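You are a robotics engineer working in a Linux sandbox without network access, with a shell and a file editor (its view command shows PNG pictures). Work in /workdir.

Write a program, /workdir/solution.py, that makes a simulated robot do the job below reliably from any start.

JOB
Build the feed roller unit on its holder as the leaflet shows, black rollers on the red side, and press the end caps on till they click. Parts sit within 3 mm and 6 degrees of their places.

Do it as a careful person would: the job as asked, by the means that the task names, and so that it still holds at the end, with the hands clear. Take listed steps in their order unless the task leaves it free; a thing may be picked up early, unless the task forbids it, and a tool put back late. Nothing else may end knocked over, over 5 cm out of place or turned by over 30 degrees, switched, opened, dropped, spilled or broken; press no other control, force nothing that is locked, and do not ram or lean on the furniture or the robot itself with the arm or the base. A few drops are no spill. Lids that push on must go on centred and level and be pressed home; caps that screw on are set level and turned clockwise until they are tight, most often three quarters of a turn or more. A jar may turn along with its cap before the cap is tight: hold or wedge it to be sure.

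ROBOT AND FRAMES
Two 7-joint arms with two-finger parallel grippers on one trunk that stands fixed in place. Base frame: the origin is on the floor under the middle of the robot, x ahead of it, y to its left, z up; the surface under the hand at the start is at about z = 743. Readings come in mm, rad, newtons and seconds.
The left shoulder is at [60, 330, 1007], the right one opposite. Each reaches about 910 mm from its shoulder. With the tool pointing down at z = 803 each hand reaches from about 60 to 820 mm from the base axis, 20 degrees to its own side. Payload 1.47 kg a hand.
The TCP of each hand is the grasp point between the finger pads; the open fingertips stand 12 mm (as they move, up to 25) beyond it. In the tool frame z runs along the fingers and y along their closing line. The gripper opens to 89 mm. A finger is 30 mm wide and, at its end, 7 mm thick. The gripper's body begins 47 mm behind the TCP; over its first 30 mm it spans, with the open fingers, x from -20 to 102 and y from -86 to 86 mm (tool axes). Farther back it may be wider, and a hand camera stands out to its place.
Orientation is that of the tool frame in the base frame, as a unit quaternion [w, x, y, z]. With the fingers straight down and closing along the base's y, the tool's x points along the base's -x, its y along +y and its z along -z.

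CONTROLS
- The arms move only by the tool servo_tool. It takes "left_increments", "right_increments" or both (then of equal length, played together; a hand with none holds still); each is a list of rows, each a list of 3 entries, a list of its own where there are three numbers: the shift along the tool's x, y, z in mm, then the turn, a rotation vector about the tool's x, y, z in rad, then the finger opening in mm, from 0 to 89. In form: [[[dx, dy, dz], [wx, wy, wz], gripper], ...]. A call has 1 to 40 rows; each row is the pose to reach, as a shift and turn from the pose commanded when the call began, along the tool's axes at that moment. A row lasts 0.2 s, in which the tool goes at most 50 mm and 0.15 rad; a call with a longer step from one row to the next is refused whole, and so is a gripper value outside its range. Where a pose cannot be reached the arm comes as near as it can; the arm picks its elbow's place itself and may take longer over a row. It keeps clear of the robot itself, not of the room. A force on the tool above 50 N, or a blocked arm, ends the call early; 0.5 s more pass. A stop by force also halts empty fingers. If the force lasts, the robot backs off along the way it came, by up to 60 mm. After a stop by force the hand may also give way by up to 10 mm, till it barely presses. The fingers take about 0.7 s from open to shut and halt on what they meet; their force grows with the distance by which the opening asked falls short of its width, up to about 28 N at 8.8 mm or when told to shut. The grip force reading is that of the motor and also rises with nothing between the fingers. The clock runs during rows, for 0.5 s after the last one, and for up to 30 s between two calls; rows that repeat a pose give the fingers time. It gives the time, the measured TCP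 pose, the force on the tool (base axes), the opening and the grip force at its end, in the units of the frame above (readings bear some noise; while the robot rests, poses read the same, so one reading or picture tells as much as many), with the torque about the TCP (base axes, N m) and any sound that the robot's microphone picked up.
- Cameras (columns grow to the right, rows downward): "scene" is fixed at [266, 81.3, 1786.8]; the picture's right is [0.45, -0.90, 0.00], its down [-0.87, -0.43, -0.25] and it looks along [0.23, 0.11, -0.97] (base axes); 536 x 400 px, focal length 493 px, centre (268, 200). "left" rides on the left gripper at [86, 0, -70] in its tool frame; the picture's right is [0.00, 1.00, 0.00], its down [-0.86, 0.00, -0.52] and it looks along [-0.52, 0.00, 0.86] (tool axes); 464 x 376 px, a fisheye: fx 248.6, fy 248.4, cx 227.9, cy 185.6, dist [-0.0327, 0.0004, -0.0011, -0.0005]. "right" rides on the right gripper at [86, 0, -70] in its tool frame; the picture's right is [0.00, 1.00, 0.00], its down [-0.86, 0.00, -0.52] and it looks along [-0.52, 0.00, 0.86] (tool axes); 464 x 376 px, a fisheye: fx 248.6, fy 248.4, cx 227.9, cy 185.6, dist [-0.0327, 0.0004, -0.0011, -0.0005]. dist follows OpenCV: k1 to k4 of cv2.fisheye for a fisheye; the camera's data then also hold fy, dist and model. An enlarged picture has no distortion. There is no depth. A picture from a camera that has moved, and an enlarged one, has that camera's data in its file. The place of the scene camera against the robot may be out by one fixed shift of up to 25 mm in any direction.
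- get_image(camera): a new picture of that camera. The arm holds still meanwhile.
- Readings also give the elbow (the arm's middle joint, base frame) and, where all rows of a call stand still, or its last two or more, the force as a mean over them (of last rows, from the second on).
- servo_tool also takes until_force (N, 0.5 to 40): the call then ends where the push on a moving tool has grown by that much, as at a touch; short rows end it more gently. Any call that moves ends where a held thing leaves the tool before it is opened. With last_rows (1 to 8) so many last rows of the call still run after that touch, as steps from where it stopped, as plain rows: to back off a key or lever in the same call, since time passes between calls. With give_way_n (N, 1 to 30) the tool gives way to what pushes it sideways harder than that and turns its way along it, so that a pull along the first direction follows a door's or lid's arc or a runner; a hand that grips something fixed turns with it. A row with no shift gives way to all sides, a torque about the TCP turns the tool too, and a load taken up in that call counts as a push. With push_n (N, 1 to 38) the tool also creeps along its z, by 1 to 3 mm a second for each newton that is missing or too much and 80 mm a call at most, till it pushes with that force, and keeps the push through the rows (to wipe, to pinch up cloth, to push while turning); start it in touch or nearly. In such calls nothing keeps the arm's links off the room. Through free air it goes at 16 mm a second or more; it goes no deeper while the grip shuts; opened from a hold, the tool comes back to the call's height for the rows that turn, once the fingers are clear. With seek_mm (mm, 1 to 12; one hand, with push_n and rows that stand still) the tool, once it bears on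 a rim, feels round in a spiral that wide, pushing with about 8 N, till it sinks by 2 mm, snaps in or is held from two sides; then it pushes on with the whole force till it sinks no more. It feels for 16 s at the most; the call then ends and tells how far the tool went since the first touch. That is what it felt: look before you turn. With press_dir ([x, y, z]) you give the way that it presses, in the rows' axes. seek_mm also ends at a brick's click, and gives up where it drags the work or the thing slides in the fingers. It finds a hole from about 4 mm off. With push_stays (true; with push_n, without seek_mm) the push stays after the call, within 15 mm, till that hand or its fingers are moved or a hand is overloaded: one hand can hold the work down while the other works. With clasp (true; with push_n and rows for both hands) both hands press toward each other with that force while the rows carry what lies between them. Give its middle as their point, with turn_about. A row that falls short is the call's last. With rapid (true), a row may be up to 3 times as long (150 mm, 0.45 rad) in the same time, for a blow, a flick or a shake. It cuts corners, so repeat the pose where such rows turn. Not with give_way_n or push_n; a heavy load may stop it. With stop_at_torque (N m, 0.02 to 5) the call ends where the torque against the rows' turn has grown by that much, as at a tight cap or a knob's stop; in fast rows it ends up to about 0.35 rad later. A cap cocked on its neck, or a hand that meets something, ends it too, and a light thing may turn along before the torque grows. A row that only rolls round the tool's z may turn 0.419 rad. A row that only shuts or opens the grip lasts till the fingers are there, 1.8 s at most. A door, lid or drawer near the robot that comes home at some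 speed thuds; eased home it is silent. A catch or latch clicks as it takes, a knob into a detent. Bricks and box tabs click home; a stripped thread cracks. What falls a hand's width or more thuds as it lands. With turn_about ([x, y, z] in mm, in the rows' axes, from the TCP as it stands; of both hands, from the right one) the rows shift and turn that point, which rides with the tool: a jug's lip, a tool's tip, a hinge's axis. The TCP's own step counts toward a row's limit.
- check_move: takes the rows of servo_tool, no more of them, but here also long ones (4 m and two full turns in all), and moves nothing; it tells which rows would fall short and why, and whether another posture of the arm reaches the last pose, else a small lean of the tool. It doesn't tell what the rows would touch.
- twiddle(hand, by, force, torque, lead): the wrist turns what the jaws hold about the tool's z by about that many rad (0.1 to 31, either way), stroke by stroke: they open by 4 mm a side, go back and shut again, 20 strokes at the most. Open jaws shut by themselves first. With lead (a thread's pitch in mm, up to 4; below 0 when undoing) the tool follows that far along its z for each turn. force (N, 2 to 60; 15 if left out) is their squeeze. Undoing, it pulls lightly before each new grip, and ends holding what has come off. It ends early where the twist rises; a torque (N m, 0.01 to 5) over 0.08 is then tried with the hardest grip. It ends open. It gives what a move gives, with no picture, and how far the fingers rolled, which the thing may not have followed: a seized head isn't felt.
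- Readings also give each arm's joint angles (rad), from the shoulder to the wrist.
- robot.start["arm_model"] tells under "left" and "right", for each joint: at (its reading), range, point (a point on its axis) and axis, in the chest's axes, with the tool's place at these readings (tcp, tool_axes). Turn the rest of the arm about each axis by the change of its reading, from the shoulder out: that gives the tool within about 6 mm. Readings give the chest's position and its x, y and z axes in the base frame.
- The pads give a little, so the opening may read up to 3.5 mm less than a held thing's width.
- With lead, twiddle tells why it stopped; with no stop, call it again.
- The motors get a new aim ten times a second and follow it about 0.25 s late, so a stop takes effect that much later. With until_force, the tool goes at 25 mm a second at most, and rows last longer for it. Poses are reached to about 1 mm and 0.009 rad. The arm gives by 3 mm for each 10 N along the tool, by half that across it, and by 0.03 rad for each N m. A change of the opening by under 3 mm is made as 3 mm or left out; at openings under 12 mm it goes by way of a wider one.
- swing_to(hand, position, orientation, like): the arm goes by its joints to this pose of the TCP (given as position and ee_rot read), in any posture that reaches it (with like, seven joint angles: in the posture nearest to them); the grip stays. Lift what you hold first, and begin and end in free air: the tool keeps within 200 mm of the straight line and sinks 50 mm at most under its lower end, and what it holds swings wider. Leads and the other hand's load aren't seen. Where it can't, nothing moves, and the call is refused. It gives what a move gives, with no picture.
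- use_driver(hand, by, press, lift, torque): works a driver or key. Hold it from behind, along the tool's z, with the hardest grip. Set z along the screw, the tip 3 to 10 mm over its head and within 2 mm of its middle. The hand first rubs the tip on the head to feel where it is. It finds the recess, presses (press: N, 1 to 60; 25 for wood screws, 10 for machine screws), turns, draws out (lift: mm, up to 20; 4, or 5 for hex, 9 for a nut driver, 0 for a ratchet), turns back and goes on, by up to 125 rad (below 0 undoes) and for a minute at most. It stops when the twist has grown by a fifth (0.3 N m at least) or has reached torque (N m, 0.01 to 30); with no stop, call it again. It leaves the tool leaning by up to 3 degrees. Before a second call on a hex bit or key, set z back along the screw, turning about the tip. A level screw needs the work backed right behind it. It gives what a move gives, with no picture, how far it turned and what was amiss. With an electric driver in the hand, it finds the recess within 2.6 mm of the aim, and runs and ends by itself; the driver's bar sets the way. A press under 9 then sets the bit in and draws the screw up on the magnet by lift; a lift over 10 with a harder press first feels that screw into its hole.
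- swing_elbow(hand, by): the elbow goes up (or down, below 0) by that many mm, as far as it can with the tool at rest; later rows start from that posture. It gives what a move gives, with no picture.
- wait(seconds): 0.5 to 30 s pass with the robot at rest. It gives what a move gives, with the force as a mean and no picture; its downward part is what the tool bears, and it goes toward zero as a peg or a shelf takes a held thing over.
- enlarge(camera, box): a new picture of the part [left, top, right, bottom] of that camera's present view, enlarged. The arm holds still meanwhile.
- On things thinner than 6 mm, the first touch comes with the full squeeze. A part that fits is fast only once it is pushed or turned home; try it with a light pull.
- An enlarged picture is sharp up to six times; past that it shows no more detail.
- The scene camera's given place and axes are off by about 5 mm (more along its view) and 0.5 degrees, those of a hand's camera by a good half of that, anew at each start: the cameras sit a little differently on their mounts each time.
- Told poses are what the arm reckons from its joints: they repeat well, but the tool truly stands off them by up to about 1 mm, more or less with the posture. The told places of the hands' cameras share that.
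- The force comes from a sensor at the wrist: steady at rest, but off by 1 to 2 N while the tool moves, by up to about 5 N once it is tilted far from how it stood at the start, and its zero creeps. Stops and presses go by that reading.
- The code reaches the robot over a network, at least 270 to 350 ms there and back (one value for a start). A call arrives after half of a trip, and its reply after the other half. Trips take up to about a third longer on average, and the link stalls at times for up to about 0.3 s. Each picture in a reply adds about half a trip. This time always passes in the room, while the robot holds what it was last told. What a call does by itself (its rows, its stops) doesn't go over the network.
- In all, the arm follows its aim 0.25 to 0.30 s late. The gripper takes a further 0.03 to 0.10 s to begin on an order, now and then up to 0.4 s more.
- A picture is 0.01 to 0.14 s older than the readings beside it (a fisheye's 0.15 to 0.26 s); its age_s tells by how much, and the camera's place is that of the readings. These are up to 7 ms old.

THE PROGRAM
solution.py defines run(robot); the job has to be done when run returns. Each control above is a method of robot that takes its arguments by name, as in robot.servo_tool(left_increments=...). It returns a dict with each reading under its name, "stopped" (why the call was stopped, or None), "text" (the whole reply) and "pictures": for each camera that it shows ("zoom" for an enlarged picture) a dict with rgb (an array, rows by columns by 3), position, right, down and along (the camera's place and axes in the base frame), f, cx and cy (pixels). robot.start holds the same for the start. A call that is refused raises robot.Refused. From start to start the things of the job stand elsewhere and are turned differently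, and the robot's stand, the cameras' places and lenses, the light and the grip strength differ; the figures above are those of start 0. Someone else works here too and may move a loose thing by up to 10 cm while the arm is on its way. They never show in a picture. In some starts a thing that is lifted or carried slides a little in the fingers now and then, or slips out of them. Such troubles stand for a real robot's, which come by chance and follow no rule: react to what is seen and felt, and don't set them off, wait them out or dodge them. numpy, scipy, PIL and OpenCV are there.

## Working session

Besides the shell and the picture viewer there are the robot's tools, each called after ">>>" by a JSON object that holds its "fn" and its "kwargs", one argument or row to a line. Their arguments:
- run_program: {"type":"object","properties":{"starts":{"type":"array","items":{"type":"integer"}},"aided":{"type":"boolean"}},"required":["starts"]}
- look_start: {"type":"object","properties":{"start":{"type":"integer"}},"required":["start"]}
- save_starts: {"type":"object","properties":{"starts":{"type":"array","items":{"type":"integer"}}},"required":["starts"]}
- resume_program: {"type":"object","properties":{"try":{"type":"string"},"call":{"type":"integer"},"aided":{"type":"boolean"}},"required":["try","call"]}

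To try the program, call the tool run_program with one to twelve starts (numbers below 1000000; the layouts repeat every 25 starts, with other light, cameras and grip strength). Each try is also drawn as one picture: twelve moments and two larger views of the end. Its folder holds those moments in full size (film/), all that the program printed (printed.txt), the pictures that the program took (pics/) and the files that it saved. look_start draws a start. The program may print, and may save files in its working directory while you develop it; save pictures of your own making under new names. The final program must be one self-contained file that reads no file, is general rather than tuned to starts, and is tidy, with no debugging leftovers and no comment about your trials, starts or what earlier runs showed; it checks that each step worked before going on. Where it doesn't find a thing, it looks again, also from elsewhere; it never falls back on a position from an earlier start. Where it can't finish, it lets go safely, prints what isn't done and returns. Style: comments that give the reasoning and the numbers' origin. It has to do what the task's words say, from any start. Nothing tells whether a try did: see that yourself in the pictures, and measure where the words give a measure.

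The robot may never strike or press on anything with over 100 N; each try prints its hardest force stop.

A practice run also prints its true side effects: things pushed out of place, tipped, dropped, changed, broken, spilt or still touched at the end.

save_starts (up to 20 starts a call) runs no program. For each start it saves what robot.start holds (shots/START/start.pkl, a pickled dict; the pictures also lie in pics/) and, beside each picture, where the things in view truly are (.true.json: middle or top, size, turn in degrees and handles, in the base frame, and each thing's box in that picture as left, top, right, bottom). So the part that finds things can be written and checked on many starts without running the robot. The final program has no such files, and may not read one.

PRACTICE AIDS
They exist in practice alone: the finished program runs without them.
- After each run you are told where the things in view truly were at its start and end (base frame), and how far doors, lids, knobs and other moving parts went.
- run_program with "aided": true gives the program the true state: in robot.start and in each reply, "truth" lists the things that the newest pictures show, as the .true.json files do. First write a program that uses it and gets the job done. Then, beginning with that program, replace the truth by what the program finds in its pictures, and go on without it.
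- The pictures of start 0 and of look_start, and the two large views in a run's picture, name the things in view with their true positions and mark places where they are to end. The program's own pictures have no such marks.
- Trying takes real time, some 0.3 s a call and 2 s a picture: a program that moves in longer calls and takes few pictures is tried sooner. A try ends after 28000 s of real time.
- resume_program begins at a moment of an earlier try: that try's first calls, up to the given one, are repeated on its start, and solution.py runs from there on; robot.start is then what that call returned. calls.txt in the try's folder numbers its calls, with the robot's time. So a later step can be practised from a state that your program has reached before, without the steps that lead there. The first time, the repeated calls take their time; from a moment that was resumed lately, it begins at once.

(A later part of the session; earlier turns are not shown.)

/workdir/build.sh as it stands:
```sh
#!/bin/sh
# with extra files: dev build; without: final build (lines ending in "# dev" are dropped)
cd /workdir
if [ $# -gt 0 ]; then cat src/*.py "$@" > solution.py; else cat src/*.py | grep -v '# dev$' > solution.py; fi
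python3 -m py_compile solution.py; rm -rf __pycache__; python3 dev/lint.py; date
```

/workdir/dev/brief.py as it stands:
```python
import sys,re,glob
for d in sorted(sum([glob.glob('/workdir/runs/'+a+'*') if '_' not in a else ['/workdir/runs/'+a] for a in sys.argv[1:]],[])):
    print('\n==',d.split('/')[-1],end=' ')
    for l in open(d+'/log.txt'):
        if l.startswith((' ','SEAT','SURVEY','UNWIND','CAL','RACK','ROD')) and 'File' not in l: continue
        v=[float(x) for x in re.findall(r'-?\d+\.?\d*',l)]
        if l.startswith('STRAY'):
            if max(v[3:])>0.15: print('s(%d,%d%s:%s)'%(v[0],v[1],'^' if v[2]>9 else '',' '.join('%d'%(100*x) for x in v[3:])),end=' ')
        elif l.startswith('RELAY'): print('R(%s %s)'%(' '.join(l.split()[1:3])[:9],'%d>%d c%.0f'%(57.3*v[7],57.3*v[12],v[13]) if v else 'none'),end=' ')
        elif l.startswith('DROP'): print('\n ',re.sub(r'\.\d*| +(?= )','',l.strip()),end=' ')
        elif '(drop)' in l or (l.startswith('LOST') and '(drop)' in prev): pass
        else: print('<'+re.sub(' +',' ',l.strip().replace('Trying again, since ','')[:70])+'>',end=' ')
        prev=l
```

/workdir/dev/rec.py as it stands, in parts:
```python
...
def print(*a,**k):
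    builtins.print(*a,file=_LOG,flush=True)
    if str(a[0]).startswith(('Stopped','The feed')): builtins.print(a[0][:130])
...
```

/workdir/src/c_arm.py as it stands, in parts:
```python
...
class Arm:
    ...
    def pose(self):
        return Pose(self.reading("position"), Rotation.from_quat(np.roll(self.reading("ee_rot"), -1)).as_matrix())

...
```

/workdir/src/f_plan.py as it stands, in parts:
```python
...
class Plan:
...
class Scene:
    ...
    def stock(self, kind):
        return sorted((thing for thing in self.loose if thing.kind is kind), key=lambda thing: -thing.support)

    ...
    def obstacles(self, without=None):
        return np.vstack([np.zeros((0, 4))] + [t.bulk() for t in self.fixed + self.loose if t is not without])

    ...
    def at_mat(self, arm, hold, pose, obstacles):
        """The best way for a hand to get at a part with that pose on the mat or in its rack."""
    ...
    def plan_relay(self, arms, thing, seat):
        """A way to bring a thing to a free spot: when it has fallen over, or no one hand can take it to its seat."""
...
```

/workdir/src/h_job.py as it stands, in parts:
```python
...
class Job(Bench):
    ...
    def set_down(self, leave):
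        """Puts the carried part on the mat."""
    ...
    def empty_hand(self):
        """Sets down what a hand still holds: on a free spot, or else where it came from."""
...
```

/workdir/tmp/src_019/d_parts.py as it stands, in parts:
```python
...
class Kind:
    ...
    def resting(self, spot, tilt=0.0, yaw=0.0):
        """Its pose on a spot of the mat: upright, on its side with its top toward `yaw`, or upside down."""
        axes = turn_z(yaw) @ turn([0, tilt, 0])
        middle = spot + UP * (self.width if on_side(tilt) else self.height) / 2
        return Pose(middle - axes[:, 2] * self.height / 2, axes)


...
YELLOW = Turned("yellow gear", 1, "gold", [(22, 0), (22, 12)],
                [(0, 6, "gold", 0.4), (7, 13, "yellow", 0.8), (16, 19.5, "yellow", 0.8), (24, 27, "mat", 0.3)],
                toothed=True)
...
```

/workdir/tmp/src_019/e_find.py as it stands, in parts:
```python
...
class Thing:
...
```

```bash
cd /workdir/dev && cat drop.py | head -50; cat > wall.py <<'E'

# ---- dev only: before some seats, the part is put against the holder's wall and forgotten
_fill=Job.fill
_rng=np.random.default_rng(5)
def _wall_fill(self,seat):
    S=self.scene
    if seat.name.startswith(('step 8','step 11','step 12','step 6')) and (seat.x<0 or seat.kind is YELLOW) and S.stock(seat.kind):
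        thing=S.stock(seat.kind)[0]; k=seat.kind
        rng=np.random.default_rng(int(abs(S.holder.p[1])*10)+len(self.seats))
        for _ in range(4):
            xy=[rng.choice([-1,1])*rng.uniform(8,35),rng.choice([-1,1,1,1])*(40+k.width/2+rng.uniform(1.2,2.5))]
            fake=Thing(k,S.holder*k.resting([*xy,-26]))
            if any(np.linalg.norm((o.pose.p-fake.pose.p)[:2])<o.kind.length/2+k.width/2+10 for o in S.loose): continue
            S.loose.remove(thing); r=S.plan_relay(self.arms,fake,seat); S.loose.append(thing)
            if np.isfinite(r.cost):
                take=S.at_mat(r.arm,r.hold,thing.pose,S.obstacles(thing))
                if take.cost<8:
                    print('DROP',seat.name,np.round(xy))
                    try:
                        self.take(Plan(r.arm,thing,r.hold,take,r.take)); self.set_down(r.take)
                        S.loose.pop()
                    except Trouble as t:
                        print('harness trouble',t); self.empty_hand()
                    break
    return _fill(self,seat)
Job.fill=_wall_fill
E
(timeout 550 python3 t_fall.py 1 40 > ../tmp/w1.txt 2>&1 & timeout 550 python3 t_plan.py 15 19 20 22 24 2 > ../tmp/w2.txt 2>&1; wait); cat ../tmp/w1.txt ../tmp/w2.txt
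```

```text
# ---- dev only: lets go of parts on their way, to practise the recovery
import sys
_travel=Bench.travel; _play=Arm.play; _DROP=dict(now=False,done=set(),rng=None)
def _chance(kind): return {SHAFT:0.5,PILLAR:0.6,PLATE:0.6,CAP:0.5,STEEL:0.25,BRASS:0.4}.get(kind,0.3)
def _drop_travel(self,arm,goal,hold=None):
    if hold and sys._getframe(2).f_code.co_name=='put' and len(self.seats) not in _DROP['done']:
        _DROP['rng']=_DROP['rng'] or np.random.default_rng(int(self.scene.table*1e4))
        _DROP['done'].add(len(self.seats)); _DROP['now']=_DROP['rng'].random()<_chance(hold.kind)
    return _travel(self,arm,goal,hold)
def _drop_play(self,rows,**o):
    if _DROP['now'] and self.opening==0:
        _DROP['now']=False; rows=list(rows); k=int(_DROP['rng'].integers(2,len(rows)))
        _play(self,rows[:k]); self.opening=float(self.reading('width'))+12; _play(self,rows[k:k+2])
        print('DROP',JOB[0].carried.thing.kind.name,JOB[0].scene.holder.local((self.pose*JOB[0].carried.hold.pose).p)+26*UP)
        self.grip(0); self.cell.readings['stopped']='drop'; return False
    return _play(self,rows,**o)
Bench.travel=_drop_travel; Arm.play=_drop_play
11 12: end cap on  [ 46. -52.] gap 1 yaw -57 4s NONE
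14 12: end cap on  [  7. -51.] gap 4 yaw 140 9s NONE
24 6: long brass s [-99. -23.] gap 2 yaw -118 4s NONE
4 12: end cap on  [ 143. -102.] gap 3 yaw -173 1s NONE
11 12: end cap on  [-87.  30.] gap 4 yaw 62 6s NONE
bad 5 max time 9 mean 2.1
15 14s [short [ 78. -54.] 6.2 l7 x-9] r7/0 l14/0 r0/60 r7/52 r0/48 l14/28 r7/32 r7/16 r7/0 r7/0 l14/0 r14/0 l7/0 r7/0 r0/0 l14/0
19 11s [short [-45.  50.] 4.2 r0 x12] r0/0 r21/0 r0/60 r0/48 r0/48 r0/36 r0/36 r0/12 r14/0 r0/0 r0/0 r0/0 r0/0 r7/0 r0/0 r0/0
20 16s [black [ 21. -60.] 3.8 r0 x-6] r0/0 l7/0 r0/60 r0/48 r0/48 r0/36 r0/36 l0/12 l0/0 r0/0 r0/0 r7/0 r0/0 l7/0 r0/0 l0/0
22 18s [short [-63.  46.] 5.9 r0 x12] r0/0 l0/0 l0/60 r0/48 r0/48 l0/36 r0/36 r0/12 l14/0 r0/0 r0/0 r14/0 l0/0 r0/0 r0/0 l0/0
24 18s [beari [ 49. 118.] 1.2 l0 x0] [short [ -39. -102.] 4.4 r28 x-12] [short [ -1. -50.] 14.1 l14 x-13] l7/0 r7/0 l14/60(7) l14/44 r14/44 l7/32 r14/28 l14/8 l7/0 r14/0 l7/0 r14/0 l0/0 r0/0 l14/0 l7/0
2 15s [short [ 90. -43.] 6.8 r14 x-13] r0/0 l35/0 r0/60 r7/44 r0/48 r0/36 r0/36 r0/12 l21/0 r0/0 r7/0 r21/0 r0/0 r28/0(7) r0/0 r7/0
```

```bash
cd /workdir && ./build.sh dev/rec.py dev/wall.py
```

```text
unused _rng
long lines [1457, 1512, 1546, 1562, 1716, 1838, 1896, 1912, 1979, 1984, 2001, 2008] lines 2027
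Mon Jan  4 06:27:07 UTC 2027
```

>>> {"fn": "run_program", "kwargs": {
  "starts": [66,73,74,62]
}}

```text
start 66: the program ran to its end; ended at 1484 s after 717 calls; force stops 0; side effects: none; picture: runs/020_start66/film.png
truly, at the start (base frame, mm): roller shaft middle [645.0, 20.0, 826.0], turned -80.0 degrees; black pillar middle [653.0, -27.0, 802.0], turned -80.0 degrees; bearing plate middle [411.0, -228.0, 746.0], turned 56.0 degrees; short steel spacer middle [715.0, 202.0, 745.0], turned -35.0 degrees; black rubber roller middle [637.0, -121.0, 751.0], turned -81.0 degrees; short steel spacer middle [462.0, 172.0, 745.0], turned 159.0 degrees; black rubber roller middle [616.0, 113.0, 751.0], turned 64.0 degrees; long brass spacer middle [708.0, -174.0, 749.0], turned -136.0 degrees; yellow drive gear middle [538.0, 140.0, 746.0], turned 4.0 degrees; roller shaft middle [601.0, -356.0, 826.0], turned -74.0 degrees; black pillar middle [588.0, -310.0, 802.0], turned -74.0 degrees; bearing plate middle [428.0, -83.0, 746.0], turned -56.0 degrees; short steel spacer middle [448.0, 107.0, 745.0], turned -151.0 degrees; white pinch roller middle [695.0, -233.0, 751.0], turned -114.0 degrees; short steel spacer middle [608.0, -235.0, 745.0], turned -172.0 degrees; white pinch roller middle [399.0, -340.0, 751.0], turned 139.0 degrees
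truly, at the end (base frame, mm): black pillar middle [558.0, -167.0, 819.0], turned -21.0 degrees; bearing plate middle [565.0, -114.0, 772.0], turned 82.0 degrees; short steel spacer middle [562.0, -133.0, 855.0], turned -91.0 degrees; black rubber roller middle [568.0, -93.0, 839.0], turned -21.0 degrees; black rubber roller middle [568.0, -94.0, 799.0], turned 18.0 degrees; yellow drive gear middle [568.0, -94.0, 878.0], turned -102.0 degrees; black pillar middle [572.0, -60.0, 819.0], turned 15.0 degrees; bearing plate middle [565.0, -113.0, 866.0], turned 82.0 degrees; white pinch roller middle [562.0, -133.0, 839.0], turned -178.0 degrees; short steel spacer middle [568.0, -93.0, 855.0], turned 173.0 degrees; white pinch roller middle [562.0, -133.0, 799.0], turned -163.0 degrees; long brass spacer middle [568.0, -94.0, 819.0], turned 160.0 degrees; blue thumb wheel middle [563.0, -133.0, 878.0], turned -166.0 degrees; red end cap middle [562.0, -133.0, 892.0], turned -77.0 degrees; red end cap middle [568.0, -94.0, 892.0], turned 124.0 degrees; orange rubber stop middle [440.0, -631.0, 748.0], turned -98.0 degrees
The feed roller unit is built, and both end caps clicked.

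start 73: the program ran to its end; ended at 1596 s after 759 calls; force stops 0; side effects: none; picture: runs/020_start73/film.png
truly, at the start (base frame, mm): roller shaft middle [577.0, 315.0, 822.0], turned -74.0 degrees; black pillar middle [590.0, 269.0, 798.0], turned -74.0 degrees; bearing plate middle [547.0, 188.0, 741.0], turned -162.0 degrees; short steel spacer middle [698.0, 30.0, 740.0], turned 103.0 degrees; black rubber roller middle [720.0, 199.0, 746.0], turned 32.0 degrees; short steel spacer middle [379.0, 196.0, 740.0], turned 14.0 degrees; black rubber roller middle [410.0, 146.0, 746.0], turned -15.0 degrees; long brass spacer middle [739.0, -6.0, 744.0], turned 15.0 degrees; yellow drive gear middle [435.0, 249.0, 741.0], turned 53.0 degrees; roller shaft middle [778.0, -114.0, 822.0], turned -90.0 degrees; black pillar middle [778.0, -66.0, 798.0], turned -90.0 degrees; bearing plate middle [573.0, -16.0, 741.0], turned 98.0 degrees; short steel spacer middle [669.0, 127.0, 740.0], turned -68.0 degrees; white pinch roller middle [684.0, -160.0, 746.0], turned 94.0 degrees; short steel spacer middle [534.0, -127.0, 740.0], turned -117.0 degrees; white pinch roller middle [654.0, -345.0, 746.0], turned 91.0 degrees
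truly, at the end (base frame, mm): roller shaft middle [616.0, 79.0, 816.0], turned -46.0 degrees; black pillar middle [610.0, 112.0, 815.0], turned -149.0 degrees; bearing plate middle [620.0, 59.0, 767.0], turned 100.0 degrees; short steel spacer middle [623.0, 39.0, 850.0], turned -2.0 degrees; black rubber roller middle [616.0, 79.0, 834.0], turned 17.0 degrees; short steel spacer middle [616.0, 79.0, 778.0], turned 35.0 degrees; black rubber roller middle [616.0, 79.0, 794.0], turned -28.0 degrees; long brass spacer middle [623.0, 40.0, 814.0], turned 2.0 degrees; yellow drive gear middle [617.0, 79.0, 874.0], turned -37.0 degrees; roller shaft middle [624.0, 40.0, 816.0], turned -62.0 degrees; black pillar middle [630.0, 6.0, 815.0], turned -15.0 degrees; bearing plate middle [620.0, 59.0, 862.0], turned 100.0 degrees; short steel spacer middle [623.0, 40.0, 778.0], turned -102.0 degrees; white pinch roller middle [623.0, 40.0, 834.0], turned 169.0 degrees; short steel spacer middle [616.0, 79.0, 850.0], turned -131.0 degrees; white pinch roller middle [623.0, 40.0, 794.0], turned 152.0 degrees
The feed roller unit is built, and both end caps clicked.

start 74: the program ran to its end; ended at 1680 s after 760 calls; force stops 0; side effects: none; picture: runs/020_start74/film.png
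truly, at the start (base frame, mm): roller shaft middle [646.0, 254.0, 825.0], turned -80.0 degrees; black pillar middle [655.0, 207.0, 801.0], turned -80.0 degrees; bearing plate middle [566.0, 37.0, 745.0], turned 88.0 degrees; short steel spacer middle [458.0, -31.0, 744.0], turned 4.0 degrees; black rubber roller middle [627.0, 89.0, 750.0], turned 75.0 degrees; short steel spacer middle [793.0, -30.0, 744.0], turned -26.0 degrees; black rubber roller middle [515.0, 300.0, 750.0], turned -62.0 degrees; long brass spacer middle [709.0, 132.0, 748.0], turned -122.0 degrees; yellow drive gear middle [552.0, 204.0, 745.0], turned 30.0 degrees; roller shaft middle [678.0, -168.0, 825.0], turned -63.0 degrees; black pillar middle [656.0, -125.0, 801.0], turned -63.0 degrees; bearing plate middle [553.0, -119.0, 745.0], turned -80.0 degrees; short steel spacer middle [766.0, -177.0, 744.0], turned -129.0 degrees; white pinch roller middle [664.0, -301.0, 750.0], turned 32.0 degrees; white pinch roller middle [772.0, -106.0, 750.0], turned -14.0 degrees; long brass spacer middle [492.0, -220.0, 748.0], turned 134.0 degrees
truly, at the end (base frame, mm): black pillar middle [683.0, 53.0, 818.0], turned -155.0 degrees; bearing plate middle [688.0, -1.0, 771.0], turned 96.0 degrees; black rubber roller middle [686.0, 19.0, 837.0], turned 60.0 degrees; short steel spacer middle [686.0, 19.0, 853.0], turned -11.0 degrees; black rubber roller middle [686.0, 19.0, 797.0], turned -93.0 degrees; long brass spacer middle [690.0, -21.0, 818.0], turned 73.0 degrees; yellow drive gear middle [686.0, 19.0, 877.0], turned 150.0 degrees; roller shaft middle [690.0, -21.0, 819.0], turned 17.0 degrees; black pillar middle [694.0, -55.0, 818.0], turned 13.0 degrees; bearing plate middle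 [688.0, -1.0, 865.0], turned -84.0 degrees; short steel spacer middle [690.0, -21.0, 853.0], turned 66.0 degrees; white pinch roller middle [690.0, -21.0, 798.0], turned 77.0 degrees; short steel spacer middle [686.0, 19.0, 782.0], turned -63.0 degrees; white pinch roller middle [690.0, -21.0, 837.0], turned 76.0 degrees; long brass spacer middle [686.0, 19.0, 817.0], turned 163.0 degrees; blue thumb wheel middle [690.0, -21.0, 877.0], turned -94.0 degrees
The feed roller unit is built, and both end caps clicked.

start 62: the program ran to its end; ended at 1470 s after 664 calls; force stops 0; side effects: none; picture: runs/020_start62/film.png
truly, at the start (base frame, mm): roller shaft middle [676.0, 197.0, 833.0], turned -89.0 degrees; black pillar middle [677.0, 149.0, 810.0], turned -89.0 degrees; bearing plate middle [431.0, 215.0, 753.0], turned 116.0 degrees; short steel spacer middle [808.0, -9.0, 752.0], turned 25.0 degrees; black rubber roller middle [505.0, 52.0, 758.0], turned -36.0 degrees; short steel spacer middle [765.0, -61.0, 752.0], turned 58.0 degrees; black rubber roller middle [549.0, 212.0, 758.0], turned -38.0 degrees; long brass spacer middle [674.0, -130.0, 756.0], turned -28.0 degrees; yellow drive gear middle [713.0, 57.0, 753.0], turned -13.0 degrees; roller shaft middle [619.0, -231.0, 833.0], turned -84.0 degrees; black pillar middle [614.0, -183.0, 810.0], turned -84.0 degrees; bearing plate middle [455.0, -170.0, 753.0], turned -124.0 degrees; short steel spacer middle [389.0, 109.0, 752.0], turned -111.0 degrees; white pinch roller middle [736.0, -223.0, 758.0], turned -171.0 degrees; short steel spacer middle [534.0, 121.0, 752.0], turned -62.0 degrees; white pinch roller middle [547.0, -301.0, 758.0], turned 0.0 degrees
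truly, at the end (base frame, mm): roller shaft middle [630.0, 17.0, 827.0], turned -54.0 degrees; black pillar middle [628.0, 51.0, 827.0], turned -164.0 degrees; bearing plate middle [631.0, -3.0, 779.0], turned 94.0 degrees; short steel spacer middle [633.0, -23.0, 862.0], turned 40.0 degrees; black rubber roller middle [630.0, 18.0, 846.0], turned -50.0 degrees; short steel spacer middle [630.0, 18.0, 862.0], turned 116.0 degrees; black rubber roller middle [630.0, 18.0, 806.0], turned -95.0 degrees; long brass spacer middle [633.0, -23.0, 826.0], turned -19.0 degrees; yellow drive gear middle [630.0, 18.0, 886.0], turned 63.0 degrees; roller shaft middle [633.0, -22.0, 827.0], turned -76.0 degrees; black pillar middle [636.0, -56.0, 827.0], turned -8.0 degrees; bearing plate middle [632.0, -2.0, 874.0], turned -86.0 degrees; short steel spacer middle [630.0, 18.0, 790.0], turned -110.0 degrees; white pinch roller middle [633.0, -23.0, 846.0], turned -81.0 degrees; short steel spacer middle [633.0, -22.0, 790.0], turned -65.0 degrees; white pinch roller middle [633.0, -23.0, 806.0], turned 41.0 degrees
The feed roller unit is built, and both end caps clicked.
```

```bash
cd /workdir; python3 dev/brief.py 020 | cut -c1-600; echo; python3 dev/stats.py 020 -q | cut -c1-400; cat dev/stats.py
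```

```text
== 020_start62 R(long bras 0>0 c4) 
  DROP step 11: yellow gear on the red side [-25 63] s(-25,65:84 7 8) 
  DROP step 11: blue wheel on the plain side [13 55] s(13,59:73 13 12) R(blue whee -6>-6 c10) 
  DROP step 12: end cap on the plain side [25 50] s(25,50:72 33 28 35) R(end cap -13>-13 c17) <The feed roller unit is built, and both end caps clicked.> 
== 020_start66 <the fingers did not get hold of the short steel spacer.> s(170,72:38 20 20) 
  DROP step 6: long brass spacer on the plain side [-17 49] s(-17,49:56 22 28) R(long bras -6>-6 c12) 
  DROP step 8: short steel spacer on the plain side [-13 50] <harness trouble the left hand was stopped on its way (stopped in row 1> <LOST short steel spacer [645.88 91.03 175.19]> s(246,-130:47 19 28) 
  DROP step 11: yellow gear on the red side [23 64] s(22,65:90 5 5) 
  DROP step 11: blue wheel on the plain side [17 55] s(18,60:78 12 14) 
  DROP step 12: end cap on the plain side [ 10 -50] s(10,-50:81 40 42 37) R(end cap -13>-13 c14) <The feed roller unit is built, and both end caps clicked.> 
== 020_start73 R(short ste 0>0 c3) R(bearing p 0>0 c4) 
  DROP step 6: long brass spacer on the plain side [35 50] s(36,50:60 21 19) R(long bras 6>6 c11) 
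  DROP step 8: short steel spacer on the plain side [ -8 -49] s(-7,-51:33 12 21) R(short ste -6>-6 c14) 
  DROP step 11: yellow gear on the red side [ -8 -64] s(-6,-66:84 6 6) R(yellow ge -6>-6 c4) 
  DROP step 11: blue wheel on the plain side [27 56] s(26,59:79 14 13) R(blue whee -6>-6 c10) 
  DROP step 12: end cap on the plain side [24 50] s(24,49:59 19 28 30) R(end cap -13>-13 c19) <The feed roller unit is built, and both end caps clicked.> 
== 020_start74 R(bearing p 0>0 c2) <the bearing plate is not where it was.> s(68,192:76) s(68,190:82) R(bearing p 0>0 c2) R(short ste 28>28 c4) R(short ste 13>13 c17) 
  DROP step 6: long brass spacer on the plain side [-19 49] s(-19,50:51 18 24) R(long bras -6>-6 c12) 
  DROP step 8: short steel spacer on the plain side [25 49] s(25,48:31 14 14) R(short ste -10>-10 c18) 
  DROP step 11: yellow gear on the red side [20 63] s(20,65:77 10 9) 
  DROP step 12: end cap on the plain side [31 50] s(31,49:63 33 28 37) R(end cap -13>-13 c18) <The feed roller unit is built, and both end caps clicked.> 

start62 short stee held [-1.48 -0.15 -2.55] 0.4 0.86
start62 black roll held [-0.3 -0.05 -6.45] -0.1 0.83
start66 long brass held [-0.89 -0.13 -2.26] 0.6 0.87
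start66 white roll held [ 0.38 -0.41 -3.58] -0.4 0.89
start66 yellow gea held [-5.7 -0.29 -2.77] 1.5 0.98
start73 yellow gea held [-4.64 -0.56 -2.5 ] -0.5 0.66
start73 end cap look [ 587.43 -157.31 735.42] [-0.28 -6.87 0. ] 0.98
import sys,re,glob,numpy as np,collections
np.set_printoptions(precision=2,suppress=True,linewidth=200)
S=collections.defaultdict(list)
for d in sorted(sum([glob.glob('/workdir/runs/'+a+'*') for a in sys.argv[1:]],[])):
    kind=''
    for l in open(d+'/log.txt'):
        m=re.match(r'(SEAT step \d+:|RELAY) (.*?) (on the|left|right)',l)
        if m: kind=m.group(2)[:10]
        w=l.split()
        if l.startswith('  ') and w[0] in('look','held','holder','tip','put','seated','press'):
            v=[float(x) for x in re.findall(r'-?\d+\.?\d*',l)]
            S[w[0],kind if w[0] in('held','seated','look') else ''].append(v)
            odd={'held':lambda:max(map(abs,v[:3]))>2.2 or abs(v[3])>2.5 or v[4]<0.6,'tip':lambda:max(map(abs,v[:2]))>2 or v[3]<0.6,'put':lambda:abs(v[0]-v[1])>(4 if 'cap' in kind else 2),'seated':lambda:abs(v[2])>(4.5 if 'cap' in kind else 2.5) or v[3]<0.47,'press':lambda:v[0]>30 or v[-1]!=1,'look':lambda:0.2<v[-1]<0.5 or (v[-1]>0.3 and max(map(abs,v[3:5]))>3),'holder':lambda:v[3]>0.35 and max(map(abs,v[:3]))>1.3}[w[0]]()
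            if odd: print(d.split('_')[-1],kind,re.sub(' +',' ',l.strip()))
if '-q' not in sys.argv:
  for k in sorted(S):
    a=np.array(S[k])
    if k[0]=='look': a=a[a[:,-1]>0.35][:,-1:]
    if k[0]=='put': a=a[:,:1]-a[:,1:]
    print(*k,len(a),re.sub(' +',' ',f'{a.min(0)} {a.max(0)}'))
```

```bash
cd /workdir && cat runs/01[4-9]*/text.txt runs/020*/text.txt | grep -o "heard.*" | sed 's/[0-9.]\+/N/g' | sort | uniq -c | sort -rn | head -20; cp -r src tmp/src_021; ./build.sh; grep -n -i -E "dev|trial|start [0-9]|run[s ]|TAG|SHOW|print" solution.py
```

```text
     46 heard: snap
     37 heard: thud
      5 heard: thud, thud
long lines [] lines 1934
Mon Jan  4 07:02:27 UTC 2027
126:        """Sub-pixel edge points and their normals, from the colour channel that shows each best."""
150:        """For each of 12 directions, the distance of each pixel to an edge that runs that way."""
168:        """For each drawn point the nearest edge point that runs the same way, and whether there is one."""
440:        """Runs the rows, in as many calls as they need. Tells whether all of them ran.
488:        # A box under a sixth of the picture's width shows no more detail.
831:# Parts of one colour show few of their edges; a rack is so plain that other things half match it.
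849:    """The pixels that show these things or lie within `margin` mm of them."""
861:    """Whether a thing shows its own vivid colour and no other. A bush or a reflection makes up a tenth at most."""
930:    if kind.is_rod:  # only a piece of a shiny rod may show its colour, but the top of a standing one always does
951:    """For each point: 1 if some picture shows mat there, -1 if all show something else, 0 if unseen."""
956:        shown = cv2.remap(layers, pixels, None, cv2.INTER_NEAREST) > 0
957:        mat, seen = mat | shown[..., 0], seen | shown[..., 1]
1243:        boxes[:5, 2] = max(width / 2, 11)  # a shaft that runs through the part clears the fingers' insides
1275:        trial, things = copy(self), []
1277:            stock = [thing for thing in trial.loose if thing.kind is seat.kind]
1279:                plan = trial.plan(arms, stock, seat)
1282:                trial.loose = [thing for thing in trial.loose if thing is not used]
1283:            trial.fixed = trial.fixed + [Thing(seat.kind, seat.pose(self.holder))]
1466:                # Only from right above does a part that is propped up show where it is.
1526:        shown = ~self.scene.hidden(points, arm.eye.p)
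1527:        if shown.mean() < 0.2 or unit(arm.eye.p - points.mean(0))[2] < 0.55:
1530:        pose, support = locate(picture, lambda _eye: outline[shown], [thing.pose], SLIDE_AND_TURN, 8, slack=3)
1888:                print(f"Trying again, since {trouble}.")
1929:        print("The feed roller unit is built, and both end caps clicked.")
1931:        print(f"Stopped: {reason}. Not done: " + "; ".join(seat.name for seat in job.seats))
```

```bash
cd /workdir && sed -i 's/\btrial\b/later/g' src/f_plan.py && ./build.sh && sed -n 1272,1286p solution.py && md5sum solution.py && cp solution.py tmp/final_021.py
```

```text
long lines [] lines 1934
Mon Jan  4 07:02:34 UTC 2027

    def awkward(self, arms, seats):
        """Rehearses the build and gives the things that no hand could fetch well when their turn comes."""
        later, things = copy(self), []
        for seat in seats:
            stock = [thing for thing in later.loose if thing.kind is seat.kind]
            if stock:
                plan = later.plan(arms, stock, seat)
                used = plan.thing if np.isfinite(plan.cost) else stock[0]
                things += [used] * int(plan.cost > AWKWARD and not seat.kind.is_rod)
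                later.loose = [thing for thing in later.loose if thing is not used]
            later.fixed = later.fixed + [Thing(seat.kind, seat.pose(self.holder))]
        return things

    def free_spots(self, kind, tilt=0.0):
234401fb1c79c55293173d33ee36bbe6  solution.py
```

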